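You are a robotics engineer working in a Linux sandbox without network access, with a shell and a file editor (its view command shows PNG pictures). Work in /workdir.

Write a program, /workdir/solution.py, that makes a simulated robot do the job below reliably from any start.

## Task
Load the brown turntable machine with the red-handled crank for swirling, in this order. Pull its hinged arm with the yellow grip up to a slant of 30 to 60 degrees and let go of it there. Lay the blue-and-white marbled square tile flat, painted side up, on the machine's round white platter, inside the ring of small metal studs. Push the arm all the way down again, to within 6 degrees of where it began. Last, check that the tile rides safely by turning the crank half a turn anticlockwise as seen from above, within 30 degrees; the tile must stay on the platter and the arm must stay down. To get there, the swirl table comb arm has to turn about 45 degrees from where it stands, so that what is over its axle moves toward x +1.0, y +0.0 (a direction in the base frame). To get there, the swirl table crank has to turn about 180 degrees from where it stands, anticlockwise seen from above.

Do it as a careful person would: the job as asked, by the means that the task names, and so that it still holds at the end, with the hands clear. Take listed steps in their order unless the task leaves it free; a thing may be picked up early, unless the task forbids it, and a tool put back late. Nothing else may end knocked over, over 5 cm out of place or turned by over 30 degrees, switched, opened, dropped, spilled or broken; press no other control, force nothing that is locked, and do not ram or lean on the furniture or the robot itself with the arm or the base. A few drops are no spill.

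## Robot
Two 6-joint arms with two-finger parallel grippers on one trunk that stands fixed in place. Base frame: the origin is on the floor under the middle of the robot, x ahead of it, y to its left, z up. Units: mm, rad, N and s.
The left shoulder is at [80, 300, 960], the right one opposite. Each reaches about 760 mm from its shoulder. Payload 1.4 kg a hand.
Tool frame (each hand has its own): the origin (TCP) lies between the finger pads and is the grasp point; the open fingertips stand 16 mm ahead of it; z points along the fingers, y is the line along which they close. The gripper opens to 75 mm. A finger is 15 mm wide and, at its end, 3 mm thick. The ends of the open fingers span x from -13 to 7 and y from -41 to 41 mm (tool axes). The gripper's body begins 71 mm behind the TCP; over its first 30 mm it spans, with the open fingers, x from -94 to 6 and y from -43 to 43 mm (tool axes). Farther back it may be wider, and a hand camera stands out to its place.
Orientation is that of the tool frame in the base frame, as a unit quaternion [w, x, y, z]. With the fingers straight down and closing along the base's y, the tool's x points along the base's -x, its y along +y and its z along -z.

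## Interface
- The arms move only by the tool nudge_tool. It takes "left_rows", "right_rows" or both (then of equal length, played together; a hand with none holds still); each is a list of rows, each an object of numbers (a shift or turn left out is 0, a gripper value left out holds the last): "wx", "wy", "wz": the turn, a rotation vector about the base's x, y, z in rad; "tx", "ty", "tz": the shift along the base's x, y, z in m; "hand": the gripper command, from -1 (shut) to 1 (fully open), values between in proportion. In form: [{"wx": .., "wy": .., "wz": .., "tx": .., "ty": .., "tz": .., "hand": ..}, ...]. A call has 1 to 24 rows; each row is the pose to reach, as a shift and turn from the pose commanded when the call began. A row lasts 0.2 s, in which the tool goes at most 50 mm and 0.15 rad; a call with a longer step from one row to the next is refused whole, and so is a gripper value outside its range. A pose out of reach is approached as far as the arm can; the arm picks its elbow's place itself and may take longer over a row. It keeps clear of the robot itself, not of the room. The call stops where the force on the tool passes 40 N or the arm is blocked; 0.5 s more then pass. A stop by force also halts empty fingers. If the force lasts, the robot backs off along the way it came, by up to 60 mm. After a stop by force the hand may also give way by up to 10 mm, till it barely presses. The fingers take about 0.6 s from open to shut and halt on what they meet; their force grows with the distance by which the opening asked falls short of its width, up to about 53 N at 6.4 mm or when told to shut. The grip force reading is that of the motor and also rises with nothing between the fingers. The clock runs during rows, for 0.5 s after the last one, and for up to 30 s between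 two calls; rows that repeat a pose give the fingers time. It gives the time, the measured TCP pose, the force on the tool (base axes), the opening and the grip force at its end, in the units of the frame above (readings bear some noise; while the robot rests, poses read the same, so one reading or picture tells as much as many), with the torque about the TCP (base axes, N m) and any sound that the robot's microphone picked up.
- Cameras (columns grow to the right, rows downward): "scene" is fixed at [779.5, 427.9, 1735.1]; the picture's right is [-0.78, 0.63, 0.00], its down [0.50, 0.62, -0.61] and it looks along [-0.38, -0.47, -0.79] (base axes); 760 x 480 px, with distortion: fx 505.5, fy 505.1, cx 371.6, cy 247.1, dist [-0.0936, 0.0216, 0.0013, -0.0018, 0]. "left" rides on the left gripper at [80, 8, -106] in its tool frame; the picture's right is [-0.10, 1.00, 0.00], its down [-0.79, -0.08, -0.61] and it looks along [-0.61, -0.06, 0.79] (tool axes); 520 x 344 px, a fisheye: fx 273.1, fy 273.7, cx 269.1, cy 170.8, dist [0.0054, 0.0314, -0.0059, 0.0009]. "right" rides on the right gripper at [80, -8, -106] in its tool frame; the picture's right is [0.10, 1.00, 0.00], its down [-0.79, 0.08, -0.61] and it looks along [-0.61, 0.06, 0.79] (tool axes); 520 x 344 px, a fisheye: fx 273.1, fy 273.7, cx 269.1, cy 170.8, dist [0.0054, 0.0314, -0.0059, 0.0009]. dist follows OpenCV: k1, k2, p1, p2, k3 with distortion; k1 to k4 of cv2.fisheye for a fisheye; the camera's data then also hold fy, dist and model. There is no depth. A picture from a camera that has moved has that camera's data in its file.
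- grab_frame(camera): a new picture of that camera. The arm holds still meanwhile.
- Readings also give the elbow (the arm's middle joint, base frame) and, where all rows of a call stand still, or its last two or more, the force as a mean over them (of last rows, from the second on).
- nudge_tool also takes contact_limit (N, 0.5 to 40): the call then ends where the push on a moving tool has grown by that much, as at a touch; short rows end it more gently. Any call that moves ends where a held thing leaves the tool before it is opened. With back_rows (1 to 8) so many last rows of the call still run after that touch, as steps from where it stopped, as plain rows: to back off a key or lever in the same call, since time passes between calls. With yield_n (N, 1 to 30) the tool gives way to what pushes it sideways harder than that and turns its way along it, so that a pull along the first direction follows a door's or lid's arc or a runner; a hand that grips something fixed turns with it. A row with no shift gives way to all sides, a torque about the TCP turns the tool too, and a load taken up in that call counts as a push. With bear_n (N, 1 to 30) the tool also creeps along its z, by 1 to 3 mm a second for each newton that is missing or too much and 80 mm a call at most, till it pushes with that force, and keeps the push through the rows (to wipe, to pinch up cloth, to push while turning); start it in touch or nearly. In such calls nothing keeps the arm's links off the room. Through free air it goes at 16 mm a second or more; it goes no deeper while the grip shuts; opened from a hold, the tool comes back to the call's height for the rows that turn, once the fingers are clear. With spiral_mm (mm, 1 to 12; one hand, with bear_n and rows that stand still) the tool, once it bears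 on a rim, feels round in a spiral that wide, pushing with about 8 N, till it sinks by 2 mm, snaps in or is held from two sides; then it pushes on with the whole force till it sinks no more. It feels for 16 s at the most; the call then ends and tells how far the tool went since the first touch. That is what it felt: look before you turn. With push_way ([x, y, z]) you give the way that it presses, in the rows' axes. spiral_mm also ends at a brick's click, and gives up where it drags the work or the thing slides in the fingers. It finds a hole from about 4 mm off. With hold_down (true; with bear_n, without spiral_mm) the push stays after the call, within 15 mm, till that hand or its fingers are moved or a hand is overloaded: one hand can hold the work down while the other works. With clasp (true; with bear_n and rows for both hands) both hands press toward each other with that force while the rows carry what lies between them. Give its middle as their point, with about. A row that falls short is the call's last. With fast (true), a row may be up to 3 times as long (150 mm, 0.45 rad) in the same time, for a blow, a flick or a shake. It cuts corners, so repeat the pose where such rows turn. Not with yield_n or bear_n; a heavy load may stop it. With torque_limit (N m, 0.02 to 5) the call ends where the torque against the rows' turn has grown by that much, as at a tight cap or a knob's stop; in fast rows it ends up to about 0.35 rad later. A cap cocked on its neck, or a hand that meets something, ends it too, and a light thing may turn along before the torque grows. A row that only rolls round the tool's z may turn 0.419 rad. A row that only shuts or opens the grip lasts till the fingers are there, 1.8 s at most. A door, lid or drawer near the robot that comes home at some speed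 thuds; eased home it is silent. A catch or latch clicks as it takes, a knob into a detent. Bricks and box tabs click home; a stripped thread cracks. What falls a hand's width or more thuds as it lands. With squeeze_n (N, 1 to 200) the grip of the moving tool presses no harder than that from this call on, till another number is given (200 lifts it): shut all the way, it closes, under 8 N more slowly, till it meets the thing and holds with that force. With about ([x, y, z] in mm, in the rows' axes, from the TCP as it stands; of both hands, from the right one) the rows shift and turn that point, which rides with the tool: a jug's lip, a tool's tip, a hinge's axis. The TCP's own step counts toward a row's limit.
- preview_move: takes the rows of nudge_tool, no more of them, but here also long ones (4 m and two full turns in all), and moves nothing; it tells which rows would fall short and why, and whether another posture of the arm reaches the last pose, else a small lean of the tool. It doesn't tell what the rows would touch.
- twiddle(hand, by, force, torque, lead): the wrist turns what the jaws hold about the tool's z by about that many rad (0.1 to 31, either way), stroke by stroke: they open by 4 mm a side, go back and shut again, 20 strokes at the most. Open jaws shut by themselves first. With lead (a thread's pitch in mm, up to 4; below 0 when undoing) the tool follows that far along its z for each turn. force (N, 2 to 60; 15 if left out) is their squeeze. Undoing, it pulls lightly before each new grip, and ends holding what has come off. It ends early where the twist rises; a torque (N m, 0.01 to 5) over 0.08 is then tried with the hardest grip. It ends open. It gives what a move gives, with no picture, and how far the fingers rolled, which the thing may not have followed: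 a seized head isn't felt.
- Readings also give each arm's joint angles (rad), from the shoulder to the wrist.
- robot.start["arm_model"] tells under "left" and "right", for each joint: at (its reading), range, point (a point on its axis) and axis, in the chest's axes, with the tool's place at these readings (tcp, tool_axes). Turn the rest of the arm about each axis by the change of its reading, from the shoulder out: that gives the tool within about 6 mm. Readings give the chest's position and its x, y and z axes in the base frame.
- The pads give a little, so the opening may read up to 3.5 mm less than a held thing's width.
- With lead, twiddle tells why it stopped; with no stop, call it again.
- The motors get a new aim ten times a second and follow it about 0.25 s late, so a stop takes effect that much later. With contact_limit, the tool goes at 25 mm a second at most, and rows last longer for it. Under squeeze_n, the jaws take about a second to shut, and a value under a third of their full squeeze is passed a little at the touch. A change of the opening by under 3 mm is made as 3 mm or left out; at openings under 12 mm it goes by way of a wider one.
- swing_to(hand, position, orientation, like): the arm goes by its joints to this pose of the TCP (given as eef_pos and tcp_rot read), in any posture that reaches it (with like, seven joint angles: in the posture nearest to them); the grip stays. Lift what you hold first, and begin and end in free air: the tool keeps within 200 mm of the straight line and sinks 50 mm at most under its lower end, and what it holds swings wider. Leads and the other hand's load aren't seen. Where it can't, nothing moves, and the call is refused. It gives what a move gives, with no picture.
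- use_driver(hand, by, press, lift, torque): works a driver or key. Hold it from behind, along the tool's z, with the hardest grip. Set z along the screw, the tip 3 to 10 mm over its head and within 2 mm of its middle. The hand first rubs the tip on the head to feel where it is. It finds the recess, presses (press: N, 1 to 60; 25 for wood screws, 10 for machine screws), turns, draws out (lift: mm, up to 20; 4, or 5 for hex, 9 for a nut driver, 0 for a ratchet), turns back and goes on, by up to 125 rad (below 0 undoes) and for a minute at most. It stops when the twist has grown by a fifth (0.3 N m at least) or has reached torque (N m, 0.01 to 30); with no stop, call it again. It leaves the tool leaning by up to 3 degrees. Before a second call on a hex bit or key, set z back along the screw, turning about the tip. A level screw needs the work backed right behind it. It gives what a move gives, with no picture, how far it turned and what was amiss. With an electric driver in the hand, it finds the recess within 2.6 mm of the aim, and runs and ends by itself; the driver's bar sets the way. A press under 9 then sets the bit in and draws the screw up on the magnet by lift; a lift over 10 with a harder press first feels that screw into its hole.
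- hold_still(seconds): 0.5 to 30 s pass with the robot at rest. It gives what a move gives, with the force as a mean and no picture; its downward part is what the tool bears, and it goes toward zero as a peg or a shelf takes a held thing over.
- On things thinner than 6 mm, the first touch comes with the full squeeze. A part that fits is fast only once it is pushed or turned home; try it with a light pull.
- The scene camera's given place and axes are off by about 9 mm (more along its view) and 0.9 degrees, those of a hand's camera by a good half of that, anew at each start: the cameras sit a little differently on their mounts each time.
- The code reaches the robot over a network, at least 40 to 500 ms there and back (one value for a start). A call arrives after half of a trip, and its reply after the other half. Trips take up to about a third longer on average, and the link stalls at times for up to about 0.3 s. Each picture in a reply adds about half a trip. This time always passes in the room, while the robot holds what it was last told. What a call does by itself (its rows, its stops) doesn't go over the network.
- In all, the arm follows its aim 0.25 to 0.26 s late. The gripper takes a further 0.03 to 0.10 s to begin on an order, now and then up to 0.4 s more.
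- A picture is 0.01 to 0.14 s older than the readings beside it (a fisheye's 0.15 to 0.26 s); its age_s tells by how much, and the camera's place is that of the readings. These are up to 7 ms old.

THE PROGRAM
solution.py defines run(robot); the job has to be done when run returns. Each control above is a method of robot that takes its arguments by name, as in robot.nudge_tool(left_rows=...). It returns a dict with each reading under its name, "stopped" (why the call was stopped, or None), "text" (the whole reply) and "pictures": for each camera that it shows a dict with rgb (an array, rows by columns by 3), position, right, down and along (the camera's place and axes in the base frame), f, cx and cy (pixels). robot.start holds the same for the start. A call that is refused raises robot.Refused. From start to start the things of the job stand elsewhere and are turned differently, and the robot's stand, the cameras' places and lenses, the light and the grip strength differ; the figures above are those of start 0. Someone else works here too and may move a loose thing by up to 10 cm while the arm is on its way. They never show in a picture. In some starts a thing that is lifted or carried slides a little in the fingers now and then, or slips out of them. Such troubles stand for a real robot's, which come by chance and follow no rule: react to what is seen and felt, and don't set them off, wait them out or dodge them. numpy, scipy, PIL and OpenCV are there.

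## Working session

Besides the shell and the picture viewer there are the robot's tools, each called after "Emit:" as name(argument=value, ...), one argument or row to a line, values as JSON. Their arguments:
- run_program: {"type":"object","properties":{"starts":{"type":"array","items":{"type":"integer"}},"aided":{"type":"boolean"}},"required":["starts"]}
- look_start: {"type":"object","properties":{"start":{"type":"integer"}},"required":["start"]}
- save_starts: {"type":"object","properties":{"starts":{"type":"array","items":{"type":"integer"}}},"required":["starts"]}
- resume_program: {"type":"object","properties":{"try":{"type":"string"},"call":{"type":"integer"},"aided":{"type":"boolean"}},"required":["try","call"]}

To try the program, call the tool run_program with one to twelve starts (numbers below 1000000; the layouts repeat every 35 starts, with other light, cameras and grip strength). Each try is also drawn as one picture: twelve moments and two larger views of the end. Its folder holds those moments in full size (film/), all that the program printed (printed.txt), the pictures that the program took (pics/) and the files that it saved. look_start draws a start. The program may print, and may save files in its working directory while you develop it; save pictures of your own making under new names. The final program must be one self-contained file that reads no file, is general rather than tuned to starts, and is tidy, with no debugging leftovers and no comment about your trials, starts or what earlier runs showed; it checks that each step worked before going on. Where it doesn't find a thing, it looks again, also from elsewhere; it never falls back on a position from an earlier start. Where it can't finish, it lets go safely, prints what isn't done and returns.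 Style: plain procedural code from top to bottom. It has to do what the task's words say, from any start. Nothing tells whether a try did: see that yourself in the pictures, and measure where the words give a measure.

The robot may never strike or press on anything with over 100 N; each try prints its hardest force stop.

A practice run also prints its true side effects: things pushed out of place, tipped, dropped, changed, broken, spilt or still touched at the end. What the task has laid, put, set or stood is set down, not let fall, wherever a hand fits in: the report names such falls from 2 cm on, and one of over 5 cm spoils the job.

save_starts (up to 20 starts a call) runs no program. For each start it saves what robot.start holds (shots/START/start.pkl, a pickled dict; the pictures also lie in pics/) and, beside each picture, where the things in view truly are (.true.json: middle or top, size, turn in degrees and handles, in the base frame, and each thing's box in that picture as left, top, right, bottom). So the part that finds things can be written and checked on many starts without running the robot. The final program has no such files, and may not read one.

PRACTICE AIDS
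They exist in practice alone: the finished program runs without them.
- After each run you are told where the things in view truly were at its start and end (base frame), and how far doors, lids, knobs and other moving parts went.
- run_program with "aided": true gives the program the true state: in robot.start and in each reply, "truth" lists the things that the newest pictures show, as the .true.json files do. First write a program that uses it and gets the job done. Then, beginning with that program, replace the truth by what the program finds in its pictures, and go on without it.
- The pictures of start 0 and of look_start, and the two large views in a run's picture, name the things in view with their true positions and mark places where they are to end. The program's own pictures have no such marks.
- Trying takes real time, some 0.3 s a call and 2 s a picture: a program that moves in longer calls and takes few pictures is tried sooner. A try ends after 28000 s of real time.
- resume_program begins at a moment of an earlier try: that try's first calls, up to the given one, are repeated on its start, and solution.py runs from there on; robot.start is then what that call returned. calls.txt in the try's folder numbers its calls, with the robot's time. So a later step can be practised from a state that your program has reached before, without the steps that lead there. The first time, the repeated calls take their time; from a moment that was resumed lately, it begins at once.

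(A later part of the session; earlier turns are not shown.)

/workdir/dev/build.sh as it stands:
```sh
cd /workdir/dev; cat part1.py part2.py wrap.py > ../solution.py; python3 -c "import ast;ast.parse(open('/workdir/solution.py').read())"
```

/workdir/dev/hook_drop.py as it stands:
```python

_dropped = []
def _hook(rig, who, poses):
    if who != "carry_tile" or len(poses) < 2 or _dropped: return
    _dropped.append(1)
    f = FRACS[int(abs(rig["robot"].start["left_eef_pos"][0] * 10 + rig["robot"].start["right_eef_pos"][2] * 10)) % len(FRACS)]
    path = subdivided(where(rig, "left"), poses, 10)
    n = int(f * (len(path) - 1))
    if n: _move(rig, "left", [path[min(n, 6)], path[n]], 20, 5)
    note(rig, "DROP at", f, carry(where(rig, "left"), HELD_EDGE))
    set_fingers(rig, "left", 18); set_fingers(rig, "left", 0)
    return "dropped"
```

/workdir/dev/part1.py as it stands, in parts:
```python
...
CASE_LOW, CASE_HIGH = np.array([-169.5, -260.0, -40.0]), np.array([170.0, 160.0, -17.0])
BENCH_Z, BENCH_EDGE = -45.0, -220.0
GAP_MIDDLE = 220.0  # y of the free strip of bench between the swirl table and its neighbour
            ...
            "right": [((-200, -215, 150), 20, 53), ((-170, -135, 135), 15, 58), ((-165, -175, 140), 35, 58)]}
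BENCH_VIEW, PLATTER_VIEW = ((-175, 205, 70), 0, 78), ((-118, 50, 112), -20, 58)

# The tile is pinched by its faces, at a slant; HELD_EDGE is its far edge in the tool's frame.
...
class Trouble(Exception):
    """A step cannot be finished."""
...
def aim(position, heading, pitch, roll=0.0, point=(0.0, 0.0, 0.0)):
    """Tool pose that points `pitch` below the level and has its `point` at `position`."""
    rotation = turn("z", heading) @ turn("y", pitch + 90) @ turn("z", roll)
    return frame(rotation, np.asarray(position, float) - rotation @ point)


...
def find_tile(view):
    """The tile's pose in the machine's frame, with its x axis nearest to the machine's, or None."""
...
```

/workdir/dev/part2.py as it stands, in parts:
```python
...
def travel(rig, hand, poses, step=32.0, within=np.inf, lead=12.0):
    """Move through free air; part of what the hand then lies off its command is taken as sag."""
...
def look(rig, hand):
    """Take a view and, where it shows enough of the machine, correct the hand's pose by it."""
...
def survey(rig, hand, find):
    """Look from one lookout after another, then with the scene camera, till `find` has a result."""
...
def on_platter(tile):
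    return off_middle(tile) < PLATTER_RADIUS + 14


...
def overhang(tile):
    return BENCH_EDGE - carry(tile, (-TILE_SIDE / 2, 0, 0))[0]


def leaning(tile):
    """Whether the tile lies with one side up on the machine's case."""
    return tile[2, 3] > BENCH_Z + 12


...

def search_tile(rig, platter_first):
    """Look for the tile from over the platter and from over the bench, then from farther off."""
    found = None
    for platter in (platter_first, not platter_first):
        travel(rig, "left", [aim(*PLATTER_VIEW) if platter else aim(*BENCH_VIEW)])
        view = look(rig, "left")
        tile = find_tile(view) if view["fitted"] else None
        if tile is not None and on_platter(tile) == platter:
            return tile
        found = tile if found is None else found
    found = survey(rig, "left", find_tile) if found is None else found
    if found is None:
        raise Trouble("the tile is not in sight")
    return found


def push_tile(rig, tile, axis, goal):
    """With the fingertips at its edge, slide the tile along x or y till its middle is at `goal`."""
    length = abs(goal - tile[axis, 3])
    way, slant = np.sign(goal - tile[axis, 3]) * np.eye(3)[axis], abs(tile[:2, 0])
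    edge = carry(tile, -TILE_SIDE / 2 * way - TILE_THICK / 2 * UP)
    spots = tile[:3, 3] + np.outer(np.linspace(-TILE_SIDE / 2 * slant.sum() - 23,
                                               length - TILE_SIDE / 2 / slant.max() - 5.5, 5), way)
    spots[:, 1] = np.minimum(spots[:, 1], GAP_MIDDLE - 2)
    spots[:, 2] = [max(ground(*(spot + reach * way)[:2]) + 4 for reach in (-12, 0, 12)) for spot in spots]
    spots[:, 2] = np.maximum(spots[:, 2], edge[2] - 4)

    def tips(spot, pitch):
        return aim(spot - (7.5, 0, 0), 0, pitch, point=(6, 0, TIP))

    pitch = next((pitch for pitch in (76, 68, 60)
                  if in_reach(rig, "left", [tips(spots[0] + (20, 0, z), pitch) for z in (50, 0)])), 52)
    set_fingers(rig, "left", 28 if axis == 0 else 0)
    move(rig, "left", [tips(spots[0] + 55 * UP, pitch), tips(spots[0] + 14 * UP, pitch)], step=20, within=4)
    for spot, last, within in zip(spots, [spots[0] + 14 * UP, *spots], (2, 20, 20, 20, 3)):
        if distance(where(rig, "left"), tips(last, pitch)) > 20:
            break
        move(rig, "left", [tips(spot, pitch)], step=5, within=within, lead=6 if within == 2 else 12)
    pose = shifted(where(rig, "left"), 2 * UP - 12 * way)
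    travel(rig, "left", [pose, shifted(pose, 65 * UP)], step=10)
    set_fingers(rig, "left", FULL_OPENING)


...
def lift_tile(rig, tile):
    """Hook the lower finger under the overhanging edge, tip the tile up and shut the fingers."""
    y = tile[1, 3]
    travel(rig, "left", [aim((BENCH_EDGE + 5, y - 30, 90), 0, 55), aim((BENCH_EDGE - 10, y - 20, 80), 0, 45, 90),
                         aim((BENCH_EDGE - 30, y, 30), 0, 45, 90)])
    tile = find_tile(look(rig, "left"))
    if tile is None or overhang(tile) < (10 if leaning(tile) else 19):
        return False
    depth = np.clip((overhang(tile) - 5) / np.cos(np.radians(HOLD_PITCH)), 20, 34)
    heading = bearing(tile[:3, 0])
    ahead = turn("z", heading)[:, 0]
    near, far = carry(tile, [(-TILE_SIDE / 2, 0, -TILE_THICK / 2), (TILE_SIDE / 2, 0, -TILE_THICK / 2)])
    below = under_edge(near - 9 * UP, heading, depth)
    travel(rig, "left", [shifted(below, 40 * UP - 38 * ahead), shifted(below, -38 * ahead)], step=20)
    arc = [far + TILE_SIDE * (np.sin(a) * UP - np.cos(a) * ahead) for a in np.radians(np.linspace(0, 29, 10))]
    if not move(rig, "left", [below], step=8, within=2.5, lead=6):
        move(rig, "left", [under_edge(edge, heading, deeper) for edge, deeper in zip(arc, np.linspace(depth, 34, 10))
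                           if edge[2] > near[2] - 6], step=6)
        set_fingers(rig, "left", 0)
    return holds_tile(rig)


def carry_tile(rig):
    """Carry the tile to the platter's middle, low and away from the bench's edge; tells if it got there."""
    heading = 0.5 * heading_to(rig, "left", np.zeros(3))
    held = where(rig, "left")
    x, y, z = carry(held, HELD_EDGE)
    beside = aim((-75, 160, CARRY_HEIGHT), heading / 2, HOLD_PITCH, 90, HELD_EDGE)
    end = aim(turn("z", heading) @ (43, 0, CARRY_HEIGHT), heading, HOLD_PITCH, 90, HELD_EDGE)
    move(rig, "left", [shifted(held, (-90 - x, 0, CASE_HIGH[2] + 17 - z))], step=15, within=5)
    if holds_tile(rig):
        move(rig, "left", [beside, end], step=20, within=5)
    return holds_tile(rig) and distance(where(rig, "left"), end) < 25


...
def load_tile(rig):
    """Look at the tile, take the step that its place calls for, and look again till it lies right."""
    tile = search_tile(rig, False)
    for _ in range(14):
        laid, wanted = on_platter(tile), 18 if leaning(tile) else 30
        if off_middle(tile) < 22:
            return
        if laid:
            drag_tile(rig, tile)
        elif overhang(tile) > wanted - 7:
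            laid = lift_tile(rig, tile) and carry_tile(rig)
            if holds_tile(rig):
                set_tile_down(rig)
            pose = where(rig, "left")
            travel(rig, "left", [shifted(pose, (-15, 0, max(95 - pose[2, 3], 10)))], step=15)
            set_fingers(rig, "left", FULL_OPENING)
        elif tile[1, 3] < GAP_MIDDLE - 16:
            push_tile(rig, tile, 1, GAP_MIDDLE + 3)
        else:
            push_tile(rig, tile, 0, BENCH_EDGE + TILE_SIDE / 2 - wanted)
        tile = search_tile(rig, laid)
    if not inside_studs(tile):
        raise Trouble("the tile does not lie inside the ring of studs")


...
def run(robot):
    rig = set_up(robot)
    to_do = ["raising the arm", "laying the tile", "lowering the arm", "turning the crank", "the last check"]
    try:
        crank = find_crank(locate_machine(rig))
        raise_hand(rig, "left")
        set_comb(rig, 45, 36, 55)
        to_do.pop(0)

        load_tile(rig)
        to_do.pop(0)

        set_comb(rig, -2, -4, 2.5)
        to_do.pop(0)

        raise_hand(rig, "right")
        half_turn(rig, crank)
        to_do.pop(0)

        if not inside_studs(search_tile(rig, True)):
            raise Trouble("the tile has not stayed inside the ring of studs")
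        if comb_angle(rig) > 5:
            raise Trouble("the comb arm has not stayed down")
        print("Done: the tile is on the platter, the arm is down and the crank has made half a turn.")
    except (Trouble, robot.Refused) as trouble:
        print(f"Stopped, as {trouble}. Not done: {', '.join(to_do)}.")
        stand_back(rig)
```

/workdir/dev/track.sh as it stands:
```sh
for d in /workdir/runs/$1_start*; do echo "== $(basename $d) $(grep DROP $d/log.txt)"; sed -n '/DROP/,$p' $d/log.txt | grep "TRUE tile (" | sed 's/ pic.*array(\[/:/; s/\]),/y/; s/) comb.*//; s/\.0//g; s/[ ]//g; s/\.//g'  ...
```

```bash
cd /workdir/dev; python3 - <<'E'
s=open('part1.py').read()
s=s.replace('''BENCH_VIEW, PLATTER_VIEW = ((-175, 205, 70), 0, 78), ((-118, 50, 112), -20, 58)
''','''TILE_VIEWS = {(-160, 220): ((-175, 205, 70), 0, 78),  # by the spot that each shows best
              (-55, 185): ((-130, 175, 90), -5, 62),
              (-10, 20): ((-118, 50, 112), -20, 58)}
''')
open('part1.py','w').write(s)
s=open('part2.py').read()
a=s.index('def search_tile'); b=s.index('def push_tile')
s=s[:a]+'''def search_tile(rig, expected):
    """Look for the tile, beginning where it is expected, till it is seen from close by."""
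    def nearest(spots):
        return min(spots, key=lambda spot: np.linalg.norm(np.subtract(spot, expected)))

    tile, unseen = None, dict(TILE_VIEWS)
    while unseen and (tile is None or nearest(TILE_VIEWS) in unseen):
        travel(rig, "left", [aim(*unseen.pop(nearest(unseen)))])
        view = look(rig, "left")
        found = find_tile(view) if view["fitted"] else None
        if found is not None:
            tile, expected = found, found[:2, 3]
    tile = survey(rig, "left", find_tile) if tile is None else tile
    if tile is None:
        raise Trouble("the tile is not in sight")
    return tile


'''+s[b:]
s=s.replace('''def leaning(tile):
    """Whether the tile lies with one side up on the machine's case."""
    return tile[2, 3] > BENCH_Z + 12
''','''def overhang_wanted(tile):
    """The overhang that lets a finger under the tile; less where one side leans up on the case."""
    return np.interp(tile[2, 3] - BENCH_Z, [10, 14, 30], [30, 18, 5])
''')
s=s.replace("overhang(tile) < (10 if leaning(tile) else 19)","overhang(tile) < overhang_wanted(tile) - 11")
s=s.replace("laid, wanted = on_platter(tile), 18 if leaning(tile) else 30","laid, wanted = on_platter(tile), overhang_wanted(tile)")
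s=s.replace("elif tile[1, 3] < GAP_MIDDLE - 16:","elif tile[1, 3] < CASE_HIGH[1] + 12:")
s=s.replace("    tile = search_tile(rig, False)\n","    tile = search_tile(rig, (BENCH_EDGE, GAP_MIDDLE))\n")
s=s.replace("tile = search_tile(rig, laid)","tile = search_tile(rig, (0, 0) if laid else tile[:2, 3])").replace("search_tile(rig, True)","search_tile(rig, (0, 0))")
s=s.replace("    spots[:, 1] = np.minimum(spots[:, 1], GAP_MIDDLE - 2)\n","    spots[:, 1] = np.clip(spots[:, 1], CASE_HIGH[1] + 26 if axis == 0 else -np.inf, GAP_MIDDLE - 2)\n")
s=s.replace("(-90 - x, 0, CASE_HIGH[2] + 17 - z)","(-90 - x, 0, max(-z, 30))")
open('part2.py','w').write(s)
E
bash build.sh; (echo "FRACS=[0,0.19,0.25,0.37,0.5,0.65,0.85]"; cat hook_drop.py; echo 'def half_turn(rig, c): raise Trouble("dev: crank skipped")') >> ../solution.py
```

```text
(no output)
```

Emit:
run_program(
  starts=[8,7,4,10,9],
  aided=true,
)

```text
start 8: the program ran to its end; ended at 340 s after 291 calls; force stops 0; side effects: marbled tile doesn't lie flat; picture: runs/018_start8/film.png
truly, at the start (base frame, mm): swirl table comb arm middle [666.0, 0.0, 982.0], turned to -0.0 degrees (shut 0.0, open 95.0); ceramic tile middle [478.0, 220.0, 887.0], turned -180.0 degrees; swirl table platter top top [610.0, 0.0, 925.0], turned -90.0 degrees; swirl table crank middle [510.0, -231.0, 935.0], turned to 0.0 degrees (shut 0.0, open 360.0); spin art machine power switch middle [408.0, 380.0, 943.0], turned to -0.0 degrees (shut 0.0, open 50.0); spin art machine speed dial middle [409.0, 500.0, 948.0], turned to 0.0 degrees (shut 0.0, open 120.0); tilt table deck middle [618.0, -550.0, 1008.0], turned to 0.0 degrees (shut 0.0, open 28.0); spin art machine platter middle [650.0, 500.0, 1033.0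], turned to 0.0 degrees (shut 0.0, open 360.0); swirl table platter middle [610.0, 0.0, 919.0], turned to 0.0 degrees (shut 0.0, open 360.0); spin art machine lid middle [644.0, 499.0, 1076.0], turned to -0.0 degrees (shut 0.0, open 100.0)
truly, at the end (base frame, mm): swirl table comb arm middle [705.0, 0.0, 1066.0], turned to 44.3 degrees (shut 0.0, open 95.0); ceramic tile middle [431.0, 210.0, 902.0], turned 139.0 degrees; swirl table platter top top [610.0, 0.0, 925.0], turned -90.0 degrees; swirl table crank middle [510.0, -231.0, 935.0], turned to 0.0 degrees (shut 0.0, open 360.0); spin art machine power switch middle [408.0, 380.0, 943.0], turned to -0.0 degrees (shut 0.0, open 50.0); swirl table platter middle [610.0, 0.0, 919.0], turned to 0.0 degrees (shut 0.0, open 360.0); spin art machine speed dial middle [409.0, 500.0, 948.0], turned to 0.0 degrees (shut 0.0, open 120.0); spin art machine lid middle [644.0, 499.0, 1076.0], turned to -0.0 degrees (shut 0.0, open 100.0); spin art machine platter middle [650.0, 500.0, 1033.0], turned to 0.0 degrees (shut 0.0, open 360.0); tilt table deck middle [618.0, -550.0, 1008.0], turned to 0.0 degrees (shut 0.0, open 28.0)
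truly, parts that move: swirl table comb arm turns from 0 (shut) to 95 (open) degrees: -0 at the start, -0 to 44.3 on the way, 44.3 at the end; swirl table crank turns from 0 (shut) to 360 (open) degrees: 0 at the start, 0 to 0 on the way, 0 at the end; spin art machine power switch turns from 0 (shut) to 50 (open) degrees: -0 at the start, -0 to -0 on the way, -0 at the end; spin art machine speed dial turns from 0 (shut) to 120 (open) degrees: 0 at the start, 0 to 0 on the way, 0 at the end; tilt table deck turns from 0 (shut) to 28 (open) degrees: 0 at the start, 0 to 0 on the way, 0 at the end; spin art machine platter turns from 0 (shut) to 360 (open) degrees: 0 at the start, 0 to 0 on the way, 0 at the end; swirl table platter turns from 0 (shut) to 360 (open) degrees: 0 at the start, 0 to 0 on the way, 0 at the end; spin art machine lid turns from 0 (shut) to 100 (open) degrees: -0 at the start, -0 to -0 on the way, -0 at the end
Stopped, as the tile does not lie inside the ring of studs. Not done: laying the tile, lowering the arm, turning the crank, the last check.

start 7: the program ran to its end; ended at 213 s after 172 calls; force stops 0; side effects: none; picture: runs/018_start7/film.png
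truly, at the start (base frame, mm): swirl table comb arm middle [666.0, 100.0, 982.0], turned to -0.0 degrees (shut 0.0, open 95.0); ceramic tile middle [481.0, 320.0, 887.0], turned -180.0 degrees; swirl table platter top top [610.0, 100.0, 925.0], turned -90.0 degrees; swirl table crank middle [510.0, -131.0, 935.0], turned to 0.0 degrees (shut 0.0, open 360.0); spin art machine power switch middle [408.0, 480.0, 943.0], turned to -0.0 degrees (shut 0.0, open 50.0); spin art machine speed dial middle [409.0, 600.0, 948.0], turned to 0.0 degrees (shut 0.0, open 120.0); tilt table deck middle [618.0, -450.0, 1008.0], turned to 0.0 degrees (shut 0.0, open 28.0); swirl table platter middle [610.0, 100.0, 919.0], turned to 0.0 degrees (shut 0.0, open 360.0)
truly, at the end (base frame, mm): swirl table comb arm middle [666.0, 100.0, 982.0], turned to -0.0 degrees (shut 0.0, open 95.0); ceramic tile middle [599.0, 109.0, 928.0], turned 164.0 degrees; swirl table platter top top [610.0, 100.0, 925.0], turned -91.0 degrees; swirl table crank middle [510.0, -131.0, 935.0], turned to -2.3 degrees (shut 0.0, open 360.0); spin art machine power switch middle [408.0, 480.0, 943.0], turned to -0.0 degrees (shut 0.0, open 50.0); swirl table platter middle [610.0, 100.0, 919.0], turned to -1.1 degrees (shut 0.0, open 360.0); spin art machine lid middle [644.0, 599.0, 1076.0], turned to -0.0 degrees (shut 0.0, open 100.0); spin art machine platter middle [650.0, 600.0, 1033.0], turned to 0.0 degrees (shut 0.0, open 360.0)
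truly, parts that move: swirl table comb arm turns from 0 (shut) to 95 (open) degrees: -0 at the start, -0 to 42.9 on the way, -0 at the end; swirl table crank turns from 0 (shut) to 360 (open) degrees: 0 at the start, -2.3 to 0.1 on the way, -2.3 at the end; spin art machine power switch turns from 0 (shut) to 50 (open) degrees: -0 at the start, -0 to -0 on the way, -0 at the end; spin art machine speed dial turns from 0 (shut) to 120 (open) degrees: 0 at the start, 0 to 0 on the way, 0 at the end; tilt table deck turns from 0 (shut) to 28 (open) degrees: 0 at the start, 0 to 0 on the way, 0 at the end; swirl table platter turns from 0 (shut) to 360 (open) degrees: 0 at the start, -1.1 to 0 on the way, -1.1 at the end; spin art machine lid turns from 0 (shut) to 100 (open) degrees: -0 at the start, -0 to -0 on the way, -0 at the end; spin art machine platter turns from 0 (shut) to 360 (open) degrees: 0 at the start, 0 to 0 on the way, 0 at the end
Stopped, as dev: crank skipped. Not done: turning the crank, the last check.

start 4: the program ran to its end; ended at 215 s after 168 calls; force stops 0; side effects: none; picture: runs/018_start4/film.png
truly, at the start (base frame, mm): swirl table comb arm middle [616.0, 50.0, 982.0], turned to -0.0 degrees (shut 0.0, open 95.0); ceramic tile middle [419.0, 270.0, 887.0], turned -180.0 degrees; swirl table platter top top [560.0, 50.0, 925.0], turned -90.0 degrees; swirl table crank middle [460.0, -181.0, 935.0], turned to 0.0 degrees (shut 0.0, open 360.0); spin art machine power switch middle [358.0, 430.0, 943.0], turned to -0.0 degrees (shut 0.0, open 50.0); swirl table platter middle [560.0, 50.0, 919.0], turned to 0.0 degrees (shut 0.0, open 360.0); tilt table deck middle [568.0, -500.0, 1008.0], turned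 to 0.0 degrees (shut 0.0, open 28.0)
truly, at the end (base frame, mm): swirl table comb arm middle [616.0, 50.0, 982.0], turned to -0.0 degrees (shut 0.0, open 95.0); ceramic tile middle [557.0, 64.0, 928.0], turned 164.0 degrees; swirl table platter top top [560.0, 50.0, 925.0], turned -91.0 degrees; swirl table crank middle [460.0, -181.0, 935.0], turned to -1.5 degrees (shut 0.0, open 360.0); spin art machine power switch middle [358.0, 430.0, 943.0], turned to -0.0 degrees (shut 0.0, open 50.0); swirl table platter middle [560.0, 50.0, 919.0], turned to -0.8 degrees (shut 0.0, open 360.0); spin art machine lid middle [594.0, 549.0, 1076.0], turned to -0.0 degrees (shut 0.0, open 100.0)
truly, parts that move: swirl table comb arm turns from 0 (shut) to 95 (open) degrees: -0 at the start, -0 to 43.1 on the way, -0 at the end; swirl table crank turns from 0 (shut) to 360 (open) degrees: 0 at the start, -1.6 to 0 on the way, -1.5 at the end; spin art machine power switch turns from 0 (shut) to 50 (open) degrees: -0 at the start, -0 to -0 on the way, -0 at the end; swirl table platter turns from 0 (shut) to 360 (open) degrees: 0 at the start, -0.8 to 0 on the way, -0.8 at the end; tilt table deck turns from 0 (shut) to 28 (open) degrees: 0 at the start, 0 to 0 on the way, 0 at the end; spin art machine lid turns from 0 (shut) to 100 (open) degrees: -0 at the start, -0 to -0 on the way, -0 at the end; spin art machine platter turns from 0 (shut) to 360 (open) degrees: 0 at the start, 0 to 0 on the way, 0 at the end; spin art machine speed dial turns from 0 (shut) to 120 (open) degrees: 0 at the start, 0 to 0 on the way, 0 at the end
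Stopped, as dev: crank skipped. Not done: turning the crank, the last check.

start 10: the program ran to its end; ended at 240 s after 141 calls; force stops 0; side effects: none; picture: runs/018_start10/film.png
truly, at the start (base frame, mm): swirl table comb arm middle [666.0, 0.0, 982.0], turned to -0.0 degrees (shut 0.0, open 95.0); ceramic tile middle [456.0, 220.0, 887.0], turned -180.0 degrees; swirl table platter top top [610.0, 0.0, 925.0], turned -90.0 degrees; swirl table crank middle [510.0, -231.0, 935.0], turned to 0.0 degrees (shut 0.0, open 360.0); spin art machine speed dial middle [409.0, 500.0, 948.0], turned to 0.0 degrees (shut 0.0, open 120.0); tilt table deck middle [618.0, -550.0, 1008.0], turned to 0.0 degrees (shut 0.0, open 28.0); spin art machine platter middle [650.0, 500.0, 1033.0], turned to 0.0 degrees (shut 0.0, open 360.0); swirl table platter middle [610.0, 0.0, 919.0], turned to 0.0 degrees (shut 0.0, open 360.0); spin art machine lid middle [644.0, 499.0, 1076.0], turned to -0.0 degrees (shut 0.0, open 100.0)
truly, at the end (base frame, mm): swirl table comb arm middle [666.0, 0.0, 982.0], turned to 0.0 degrees (shut 0.0, open 95.0); ceramic tile middle [625.0, 14.0, 928.0], turned 164.0 degrees; swirl table platter top top [610.0, 0.0, 925.0], turned -93.0 degrees; swirl table crank middle [509.0, -231.0, 935.0], turned to -5.2 degrees (shut 0.0, open 360.0); spin art machine power switch middle [408.0, 380.0, 943.0], turned to -0.0 degrees (shut 0.0, open 50.0); swirl table platter middle [610.0, 0.0, 919.0], turned to -2.6 degrees (shut 0.0, open 360.0); spin art machine speed dial middle [409.0, 500.0, 948.0], turned to 0.0 degrees (shut 0.0, open 120.0); spin art machine lid middle [644.0, 499.0, 1076.0], turned to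 -0.0 degrees (shut 0.0, open 100.0); spin art machine platter middle [650.0, 500.0, 1033.0], turned to 0.0 degrees (shut 0.0, open 360.0)
truly, parts that move: swirl table comb arm turns from 0 (shut) to 95 (open) degrees: -0 at the start, -0 to 44.6 on the way, 0 at the end; swirl table crank turns from 0 (shut) to 360 (open) degrees: 0 at the start, -5.2 to 0.1 on the way, -5.2 at the end; spin art machine speed dial turns from 0 (shut) to 120 (open) degrees: 0 at the start, 0 to 0 on the way, 0 at the end; tilt table deck turns from 0 (shut) to 28 (open) degrees: 0 at the start, 0 to 0 on the way, 0 at the end; spin art machine platter turns from 0 (shut) to 360 (open) degrees: 0 at the start, 0 to 0 on the way, 0 at the end; swirl table platter turns from 0 (shut) to 360 (open) degrees: 0 at the start, -2.6 to 0 on the way, -2.6 at the end; spin art machine lid turns from 0 (shut) to 100 (open) degrees: -0 at the start, -0 to -0 on the way, -0 at the end; spin art machine power switch turns from 0 (shut) to 50 (open) degrees: -0 at the start, -0 to -0 on the way, -0 at the end
Stopped, as dev: crank skipped. Not done: turning the crank, the last check.

start 9: the program ran to its end; ended at 243 s after 156 calls; force stops 0; side effects: none; picture: runs/018_start9/film.png
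truly, at the start (base frame, mm): swirl table comb arm middle [616.0, 50.0, 982.0], turned to -0.0 degrees (shut 0.0, open 95.0); ceramic tile middle [420.0, 270.0, 887.0], turned -180.0 degrees; swirl table platter top top [560.0, 50.0, 925.0], turned -90.0 degrees; swirl table crank middle [460.0, -181.0, 935.0], turned to 0.0 degrees (shut 0.0, open 360.0); spin art machine power switch middle [358.0, 430.0, 943.0], turned to -0.0 degrees (shut 0.0, open 50.0); swirl table platter middle [560.0, 50.0, 919.0], turned to 0.0 degrees (shut 0.0, open 360.0); tilt table deck middle [568.0, -500.0, 1008.0], turned to 0.0 degrees (shut 0.0, open 28.0)
truly, at the end (base frame, mm): swirl table comb arm middle [616.0, 50.0, 982.0], turned to -0.0 degrees (shut 0.0, open 95.0); ceramic tile middle [573.0, 54.0, 928.0], turned 166.0 degrees; swirl table platter top top [560.0, 50.0, 925.0], turned -93.0 degrees; swirl table crank middle [459.0, -181.0, 935.0], turned to -6.4 degrees (shut 0.0, open 360.0); spin art machine power switch middle [358.0, 430.0, 943.0], turned to -0.0 degrees (shut 0.0, open 50.0); swirl table platter middle [560.0, 50.0, 919.0], turned to -3.2 degrees (shut 0.0, open 360.0); spin art machine lid middle [594.0, 549.0, 1076.0], turned to -0.0 degrees (shut 0.0, open 100.0); spin art machine platter middle [600.0, 550.0, 1033.0], turned to 0.0 degrees (shut 0.0, open 360.0)
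truly, parts that move: swirl table comb arm turns from 0 (shut) to 95 (open) degrees: -0 at the start, -0 to 43 on the way, -0 at the end; swirl table crank turns from 0 (shut) to 360 (open) degrees: 0 at the start, -6.4 to 0 on the way, -6.4 at the end; spin art machine power switch turns from 0 (shut) to 50 (open) degrees: -0 at the start, -0 to -0 on the way, -0 at the end; swirl table platter turns from 0 (shut) to 360 (open) degrees: 0 at the start, -3.2 to 0 on the way, -3.2 at the end; tilt table deck turns from 0 (shut) to 28 (open) degrees: 0 at the start, 0 to 0 on the way, 0 at the end; spin art machine lid turns from 0 (shut) to 100 (open) degrees: -0 at the start, -0 to -0 on the way, -0 at the end; spin art machine platter turns from 0 (shut) to 360 (open) degrees: 0 at the start, 0 to 0 on the way, 0 at the end; spin art machine speed dial turns from 0 (shut) to 120 (open) degrees: 0 at the start, 0 to 0 on the way, 0 at the end
Stopped, as dev: crank skipped. Not done: turning the crank, the last check.
```

```bash
cd /workdir; bash dev/track.sh 018 | cut -c1-330; grep "# tile" runs/018_start8/log.txt | tail -n +3 | head -8 | cut -c11-80; sed -n '/DROP/,$p' runs/018_start8/log.txt | grep -E " l " | awk '{print $4}' | cut -d/ -f1-2 | uniq -c | head -24 | tr -s ' \n' ' '; cp dev/part1.py dev/part1_v4.py; cp dev/part2.py dev/part2_v4.py
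```

```text
== 018_start10    # DROP at 0.25 [-77.2 158.4  27.7]
66:-133,199,-25y176,19 83:-192,209,-26y174,17 92:-169,213,-11y174,26 96:-119,215,26y174,44 99:19,13,53y165,43 104:24,10,35y165,40 107:15,14,3y164,0 

== 018_start4    # DROP at 0.37 [-58.1 134.   30.4]
63:-65,141,37y150,36 66:-76,193,-17y172,21 94:-169,208,-26y176,17 113:-187,210,-26y176,17 122:-172,212,-11y176,27 126:-128,215,38y174,44 129:7,11,64y164,42 131:5,11,36y164,42 134:-3,14,3y164,0 

== 018_start7    # DROP at 0.37 [-59.2 135.4  28.1]
67:-76,145,37y156,40 70:-82,195,-24y-175,19 99:-172,209,-30y180,14 118:-189,209,-29y-179,12 127:-182,214,-8y175,28 131:-133,215,41y169,43 134:-2,7,68y158,42 136:-5,8,41y158,43 139:-11,9,3y164,0 

== 018_start8    # DROP at 0.25 [-71.7 153.   27.8]
69:-131,208,-22y135,13 88:-179,210,-23y139,17 

== 018_start9    # DROP at 0.37 [-59.1 134.2  27.3]
65:-71,147,35y159,39 68:-72,200,-25y-177,19 94:-186,210,-26y177,17 108:-171,213,-16y176,22 112:-118,211,29y175,43 115:17,3,57y165,43 120:21,2,36y165,41 123:13,4,3y166,0 

(array([-202.1,  219.5,  -40.1]), array([ 0. , -5.1, -0.3]))
(array([-128.7,  208.9,  -27. ]), array([ -8.1, -11.5, -44.7]))
(array([-180.4,  209.7,  -23.5]), array([  0.9, -17.4, -41.1]))
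(array([-180.6,  209.7,  -23.4]), array([  0.7, -17.4, -41.1]))
(array([-180.7,  209.6,  -23.2]), array([  0.8, -17.2, -41.1]))
(array([-180.3,  209.7,  -23.6]), array([  0.9, -17.3, -41.1]))
(array([-180.5,  209.7,  -23.6]), array([  0.9, -17.4, -41.1]))
(array([-180.2,  209.9,  -23.5]), array([  0.8, -17.2, -41.2]))
 2 set_fingers/_hook 1 travel/load_tile 1 set_fingers/load_tile 1 travel/search_tile 1 set_fingers/push_tile 10 push_tile/load_tile 1 travel/push_tile 1 set_fingers/push_tile 1 travel/search_tile 1 set_fingers/push_tile 15 push_tile/load_tile 1 travel/push_tile 1 set_fingers/push_tile 1 travel/search_tile 1 set_fingers/push_tile 13 push_tile/load_tile 1 travel/push_tile 1 set_fingers/push_tile 1 travel/search_tile 1 set_fingers/push_tile 12 push_tile/load_tile 1 travel/push_tile 1 set_fingers/push_tile 1 travel/search_tile 
```

```bash
cd /workdir/dev; ls; wc part1.py part2.py; cat part1.py
```

```text
brief.py
build.sh
col.py
crank0.py
fing.py
fing2.py
fit0.pkl
fit0.py
head.py
hook_drop.py
lib.py
lookouts.py
mont.py
ov0.py
part1.py
part1_v3.py
part1_v4.py
part2.py
part2_v1.py
part2_v2.py
part2_v3.py
part2_v4.py
probe.py
reach.py
reach2.py
reach3.py
t17.py
t_hand.py
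t_scene.py
tiles.py
tileset.py
tiletest.py
tools_list.py
track.sh
wrap.py
  339  2127 16182 part1.py
  513  2794 22131 part2.py
  852  4921 38313 total
"""Load the swirl table: raise the comb arm, lay the tile, lower the arm, turn the crank.

Everything is planned in the machine's frame (mm, degrees): the origin is the middle of the
platter's top, x points toward the comb arm's hinge and z up. The cameras are located in that
frame by fitting the machine's outline, which corrects the arms' own pose readings.
"""
import cv2
import numpy as np
from scipy.ndimage import map_coordinates
from scipy.optimize import least_squares
from scipy.spatial.transform import Rotation

# The swirl table and the bench under it.
PLATTER_RADIUS, PLATTER_UNDERSIDE = 151.0, -12.0
STUD_RING = 120.0
CASE_LOW, CASE_HIGH = np.array([-169.5, -260.0, -40.0]), np.array([170.0, 160.0, -17.0])
BENCH_Z, BENCH_EDGE = -45.0, -220.0
GAP_MIDDLE = 220.0  # y of the free strip of bench between the swirl table and its neighbour
COMB_HINGE, COMB_GRIP = np.array([180.0, 0.0, 51.0]), np.array([-188.0, 0.0, 26.0])
CRANK_AXLE, CRANK_GRIP = np.array([-100.0, -222.0, 29.0]), np.array([0.0, -45.0, 0.0])
TILE_SIDE, TILE_THICK = 100.0, 7.0

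# The robot.
FULL_OPENING, TIP = 75.0, 16.0
SHOULDER = {"left": np.array([80.0, 300.0, 960.0]), "right": np.array([80.0, -300.0, 960.0])}
UP = np.array([0.0, 0.0, 1.0])

# Places to look from: the hand's position, heading and pitch.
LOOKOUTS = {"left": [((-185, 145, 175), -29, 49), ((-160, 60, 135), -5, 58), ((-165, 150, 140), -35, 62)],
            "right": [((-200, -215, 150), 20, 53), ((-170, -135, 135), 15, 58), ((-165, -175, 140), 35, 58)]}
TILE_VIEWS = {(-160, 220): ((-175, 205, 70), 0, 78),  # by the spot that each shows best
              (-55, 185): ((-130, 175, 90), -5, 62),
              (-10, 20): ((-118, 50, 112), -20, 58)}

# The tile is pinched by its faces, at a slant; HELD_EDGE is its far edge in the tool's frame.
HOLD_PITCH, HOLD_DEPTH, CARRY_HEIGHT = 40.0, 21.0, 30.0
HELD_EDGE = np.array([-7, -TILE_THICK / 2, TIP - HOLD_DEPTH + TILE_SIDE])


class Trouble(Exception):
    """A step cannot be finished."""


# ---------------------------------------------------------------- frames

def frame(rotation, position):
    pose = np.eye(4)
    pose[:3, :3], pose[:3, 3] = rotation, position
    return pose


def turn(axis, degrees):
    return Rotation.from_euler(axis, degrees, degrees=True).as_matrix()


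def unit(vectors):
    return vectors / np.linalg.norm(vectors, axis=-1, keepdims=True)


def carry(pose, points):
    return np.asarray(points, float) @ pose[:3, :3].T + pose[:3, 3]


def shifted(pose, shift):
    return frame(pose[:3, :3], pose[:3, 3] + shift)


def distance(first, second):
    return np.linalg.norm(first[:3, 3] - second[:3, 3])


def aim(position, heading, pitch, roll=0.0, point=(0.0, 0.0, 0.0)):
    """Tool pose that points `pitch` below the level and has its `point` at `position`."""
    rotation = turn("z", heading) @ turn("y", pitch + 90) @ turn("z", roll)
    return frame(rotation, np.asarray(position, float) - rotation @ point)


def bearing(vector):
    return np.degrees(np.arctan2(vector[1], vector[0]))


def wrapped(angle, period=360.0):
    return (angle + period / 2) % period - period / 2


# ---------------------------------------------------------------- pictures

def camera_pose(picture):
    axes = np.column_stack([picture["right"], picture["down"], picture["along"]])
    return frame(Rotation.from_matrix(axes).as_matrix(), picture["position"])


def project(picture, points):
    """Pixels of points that are given in the camera's frame."""
    x, y, z = np.moveaxis(points, -1, 0)
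    k = picture["dist"]
    if picture["model"] == "fisheye":
        r = np.hypot(x, y) + 1e-9
        angle = np.arctan2(r, z)
        scale = angle * np.polyval([k[3], k[2], k[1], k[0], 1], angle ** 2) / r
        u, v = x * scale, y * scale
    else:
        x, y = x / np.maximum(z, 1), y / np.maximum(z, 1)
        r2 = x * x + y * y
        scale = np.polyval([k[4], k[1], k[0], 1], r2)
        u = x * scale + 2 * k[2] * x * y + k[3] * (r2 + 2 * x * x)
        v = y * scale + 2 * k[3] * x * y + k[2] * (r2 + 2 * y * y)
    return np.stack([picture["f"] * u + picture["cx"], picture["fy"] * v + picture["cy"]], -1)


def rays(view, pixels):
    """Directions of pixels in the machine's frame."""
    lens = np.array([[view["f"], 0, view["cx"]], [0, view["fy"], view["cy"]], [0, 0, 1]])
    undistort = cv2.fisheye.undistortPoints if view["model"] == "fisheye" else cv2.undistortPoints
    flat = undistort(np.array(pixels, float).reshape(-1, 1, 2), lens, np.array(view["dist"], float))
    return unit(np.column_stack([flat[:, 0], np.ones(len(flat))])) @ view["eye"][:3, :3].T


def make_view(picture):
    """A picture with white-balanced maps of the colours that matter."""
    rgb = cv2.GaussianBlur(picture["rgb"].astype(np.float32), (0, 0), 0.8) + 4
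    high, low = rgb.max(2), rgb.min(2)
    grey = (low > 70) & (high < 250) & (high < 1.45 * low)
    white = np.median(rgb[grey] / rgb[grey][:, 1:2], axis=0) if grey.sum() > 500 else np.ones(3)
    level = np.median(rgb[grey][:, 1]) if grey.sum() > 500 else 150.0
    r, g, b = np.moveaxis(rgb / white / level, -1, 0)
    return dict(picture,
                brown=np.clip((g - b) / 0.3, 0, 1),
                blue=np.clip((b - r) / 0.45, 0, 1) * (b > 0.85 * g),
                yellow=(g > 2.0 * b) & (r > g) & (r < 1.5 * g) & (g - b > 0.2),
                red=(r > 2.0 * g) & (g > 0.85 * b) & (g < 1.6 * b) & (r - g > 0.25),
                clear=np.ones(r.shape, bool))


def sample(view, image, pixels):
    """Values of an image at pixels, and which of these the camera has a clear sight of."""
    height, width = image.shape
    u, v = np.moveaxis(np.rint(np.clip(pixels, -1, 1e4)).astype(int), -1, 0)
    inside = (u >= 2) & (u < width - 2) & (v >= 2) & (v < height - 2)
    u, v = u * inside, v * inside
    return image[v, u], inside & view["clear"][v, u]


def find_edges(view, image, pose, points, tangents, rising, reach):
    """For outline points, the strongest rise of the image within `reach` pixels across them."""
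    pixels = project(view, carry(pose, points))
    along = project(view, carry(pose, points + tangents)) - pixels
    across = unit(along[:, ::-1] * [1, -1] + 1e-9)
    across *= np.sign(((project(view, carry(pose, points + rising)) - pixels) * across).sum(1))[:, None]
    steps = np.arange(-reach - 3, reach + 3.1, 0.5)
    spots = pixels[:, None] + steps[:, None] * across[:, None]
    profiles = map_coordinates(image, [spots[..., 1], spots[..., 0]], order=1, mode="nearest")
    kernel = np.sign(np.arange(-6, 7)) * np.exp(-np.arange(-6, 7) ** 2 / 14)
    rise = np.lib.stride_tricks.sliding_window_view(profiles, 13, axis=1) @ kernel / kernel[7:].sum()
    rise *= sample(view, image, spots[:, 6:-6])[1]
    best = rise.max(1, keepdims=True)
    peak = rise.argmax(1)[:, None]
    weight = np.maximum(rise - 0.7 * best, 0) * (abs(np.arange(rise.shape[1]) - peak) <= 3) + 1e-9
    offset = weight @ steps[6:-6] / weight.sum(1)
    seen = sample(view, image, pixels)[1] & (carry(pose, points)[:, 2] > 20)
    found = seen & (best[:, 0] > 0.15) & (abs(offset) < reach - 0.5)
    return seen, found, pixels + offset[:, None] * across, across


def fit_outline(view, image, outline, guess, centre, spread, reaches):
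    """Refine a thing's pose in the camera's frame till its outline lies on the image's edges.

    `spread` is how far it may turn about `centre` (rad) and shift (mm). Gives the pose, the
    number of outline points that agree and their share of those in sight.
    """
    def posed(change):
        rotation = Rotation.from_rotvec(change[:3] * spread[:3]).as_matrix()
        return guess @ frame(rotation, centre - rotation @ centre + change[3:] * spread[3:])

    def misses(change):
        return ((project(view, carry(posed(change), points[found])) - edge[found]) * across[found]).sum(1)

    def cost(change):
        miss = misses(change) / max(0.7, reach / 6)
        return np.concatenate([0.7 * np.sign(miss) * np.sqrt(np.log1p(miss ** 2)), change])

    spread, change = np.array(spread, float), np.zeros(6)
    for reach in reaches:
        points, tangents, rising = outline(np.linalg.inv(posed(change))[:3, 3])
        seen, found, edge, across = find_edges(view, image, posed(change), points, tangents, rising, reach)
        change = least_squares(cost, change, max_nfev=25).x
    agree = int((abs(misses(change)) < 1.5).sum())
    return posed(change), agree, agree / max(seen.sum(), 1)


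def box_outline(low, high, eye, count):
    """Outline of a box seen from above: points, their tangents and inward directions."""
    points, inward = [], []
    for axis in (0, 1):
        for side, sign in ((low, 1), (high, -1)):
            line = np.linspace(low, high, count + 2)[1:-1]
            line[:, axis] = side[axis]
            line[:, 2] = low[2] if sign * (eye[axis] - side[axis]) < 0 else high[2]
            points.append(line)
            inward.append(np.tile(sign * np.eye(3)[axis], (count, 1)))
    return np.vstack(points), np.cross(np.vstack(inward), UP), np.vstack(inward)


def machine_outline(eye):
    """Borders of the brown case: its own and the platter's rim."""
    angles = np.radians(np.arange(0, 360, 4))
    outward = np.column_stack([np.cos(angles), np.sin(angles), 0 * angles])
    rim = outward * PLATTER_RADIUS + np.outer(outward @ eye > PLATTER_RADIUS, UP) * PLATTER_UNDERSIDE
    case = box_outline(CASE_LOW, CASE_HIGH, eye, 32)
    return [np.vstack(pair) for pair in zip(case, (rim, np.cross(outward, UP), outward))]


def tile_outline(eye):
    half = np.array([TILE_SIDE, TILE_SIDE, TILE_THICK]) / 2
    return box_outline(-half, half, eye, 16)


def finger_outline(_eye):
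    """Outline of the open fingers near their tips, in the tool's frame."""
    lines = [((6, 2.2, 16), (7, 6.4, -12), (0, 1, 0)), ((7, 6.4, -12), (7, 20, -45), (0, 1, 0)),
             ((-11, 0, 14), (-40, 0, -30), (0, -1, 0)), ((6, 0.6, 16), (6, 1.6, 16), (0, 0, 1))]
    points, tangents, outward = [], [], []
    for mirror in ([1, 1, 1], [1, -1, 1]):
        for first, last, out in lines:
            line = (np.linspace(first, last, 9)[1:-1] + [0, FULL_OPENING / 2, 0]) * mirror
            points.append(line)
            tangents.append(np.tile(unit(line[-1] - line[0]), (7, 1)))
            outward.append(np.tile(np.multiply(out, mirror), (7, 1)))
    return np.vstack(points), np.vstack(tangents), np.vstack(outward)


def clear_of_fingers(view, mount, opening):
    """Mask of the pixels that the hand's own fingers and body don't hide."""
    hidden = np.zeros(view["clear"].shape, np.uint8)
    finger = np.array([[7, 0, 16], [7, 3, 16], [-12, 0, 16], [7, 35, -64], [-70, 0, -60], [-20, 35, -75]])
    body = np.array([[7, y, z] for y in (-75, -35, 0, 35, 75) for z in (-64, -100)])
    finger = finger + [0, opening / 2, 0]
    for part in (finger, finger * [1, -1, 1], body):
        corners = project(view, carry(np.linalg.inv(mount), part)).astype(np.int32)
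        cv2.fillConvexPoly(hidden, cv2.convexHull(corners), 1)
    return cv2.dilate(hidden, np.ones((11, 11), np.uint8)) == 0


def best_machine_pose(view, poses):
    """Of many poses of the machine in the camera's frame, the one that best explains the brown."""
    x, y = [grid.ravel() for grid in np.meshgrid(np.arange(-192, 200, 32), np.arange(-280, 200, 33))]
    on_platter = np.hypot(x, y) < PLATTER_RADIUS
    on_case = (x > CASE_LOW[0]) & (x < CASE_HIGH[0]) & (y > CASE_LOW[1]) & (y < CASE_HIGH[1])
    points = np.column_stack([x, y, np.where(on_platter, 0, np.where(on_case, CASE_HIGH[2], BENCH_Z))])
    sign = np.where(on_case & ~on_platter, 1.0, -0.7)
    brown = cv2.GaussianBlur(view["brown"], (0, 0), 3)
    scores = []
    for part in np.array_split(poses, len(poses) // 2000 + 1):
        placed = points @ part[:, :3, :3].transpose(0, 2, 1) + part[:, None, :3, 3]
        values, seen = sample(view, brown, project(view, placed))
        scores.append(((values - 0.25) * seen) @ sign)
    return poses[np.concatenate(scores).argmax()]


def find_machine(view):
    """Search the scene picture for the machine; gives its pose in the base frame or None."""
    camera = camera_pose(view)
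    stands = [frame(turn("z", yaw), (0, 0, z)) for yaw in range(-45, 46, 15) for z in range(825, 1026, 50)]
    spots = [frame(np.eye(3), (x, y, 0)) for x in range(400, 801, 20) for y in range(-400, 401, 20)]
    poses = np.linalg.inv(camera) @ (np.array(spots)[:, None] @ np.array(stands)).reshape(-1, 4, 4)
    pose, agree, share = fit_outline(view, view["brown"], machine_outline, best_machine_pose(view, poses),
                                     np.zeros(3), [0.02, 0.02, 0.2, 40, 40, 40], (16, 12, 8, 5, 3, 3))
    if agree < 70 or share < 0.4:
        return None
    view["eye"] = np.linalg.inv(pose)
    machine = camera @ pose
    return frame(turn("z", bearing(machine[:3, 0])), machine[:3, 3])


def ground(x, y):
    """Height of what a thing would lie on."""
    if np.hypot(x, y) < PLATTER_RADIUS:
        return 0.0
    if CASE_LOW[0] < x < CASE_HIGH[0] and CASE_LOW[1] < y < CASE_HIGH[1]:
        return CASE_HIGH[2]
    return BENCH_Z


def resting_height(x, y):
    """About how high the tile's middle lies here, be it flat or leaning on the platter or the case."""
    off_case = np.maximum(CASE_LOW[:2] - (x, y), (x, y) - CASE_HIGH[:2]).max()
    return max(np.interp(off_case, [10, 55], [CASE_HIGH[2] + 4, BENCH_Z + 7]),
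               np.interp(np.hypot(x, y) - PLATTER_RADIUS, [0, 80], [7, BENCH_Z]))


def find_tile(view):
    """The tile's pose in the machine's frame, with its x axis nearest to the machine's, or None."""
    mask = cv2.morphologyEx(((view["blue"] > 0.35) & view["clear"]).astype(np.uint8),
                            cv2.MORPH_OPEN, np.ones((5, 5), np.uint8))
    blobs = sorted(cv2.findContours(mask, cv2.RETR_EXTERNAL, cv2.CHAIN_APPROX_NONE)[0], key=cv2.contourArea)
    eye, best, best_score = view["eye"][:3, 3], None, 24
    for blob in blobs[-3:]:
        directions = rays(view, blob)
        if directions[:, 2].max() > -0.1:
            continue
        for height in np.linspace(BENCH_Z + 7, 4, 4):
            border = eye + directions * ((height - eye[2]) / directions[:, 2:])
            middle, size, yaw = cv2.minAreaRect(border[:, :2].astype(np.float32))
            if min(size) < 35 or not 70 < max(size) < 150 or np.hypot(*middle) > 550:
                continue
            guess = np.linalg.inv(view["eye"]) @ frame(turn("z", wrapped(yaw, 90)), (*middle, height))
            pose, agree, share = fit_outline(view, view["blue"], tile_outline, guess, np.zeros(3),
                                             [0.15, 0.15, 0.3, 30, 30, 3], (24, 16, 10, 6, 4, 3))
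            x, y, z = carry(view["eye"], pose[:3, 3])
            score = agree - abs(z - resting_height(x, y))
            if score > best_score and share > 0.6:
                best, best_score = view["eye"] @ pose, score
    return best


def comb_grip(angle):
    return COMB_HINGE + turn("y", angle) @ COMB_GRIP


def crank_grip(angle):
    return CRANK_AXLE + turn("z", angle) @ CRANK_GRIP


def find_grip(view, colour, place, angles):
    """The angle at which a coloured grip stands, and how far off that place it is seen, or None."""
    mask = cv2.morphologyEx(view[colour].astype(np.uint8), cv2.MORPH_OPEN, np.ones((3, 3), np.uint8))
    sights = np.array([place(angle) for angle in angles]) - view["eye"][:3, 3]
    best, best_area = None, 250
    for blob in cv2.findContours(mask, cv2.RETR_EXTERNAL, cv2.CHAIN_APPROX_NONE)[0]:
        if blob.min() < 2 or (blob.max((0, 1)) > np.flip(mask.shape) - 3).any():
            continue
        moments = cv2.moments(cv2.convexHull(blob))
        ray = rays(view, np.array([moments["m10"], moments["m01"]]) / max(moments["m00"], 1))[0]
        misses = np.outer(sights @ ray, ray) - sights
        nearest = np.linalg.norm(misses, axis=1).argmin()
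        area = (moments["m00"] + len(blob) / 2) * (sights[nearest] @ ray / view["f"]) ** 2
        if best_area < area < 1300 and np.linalg.norm(misses[nearest]) < (25 if len(angles) == 1 else 12):
            best, best_area = (float(angles[nearest]), misses[nearest]), area
    return best
```

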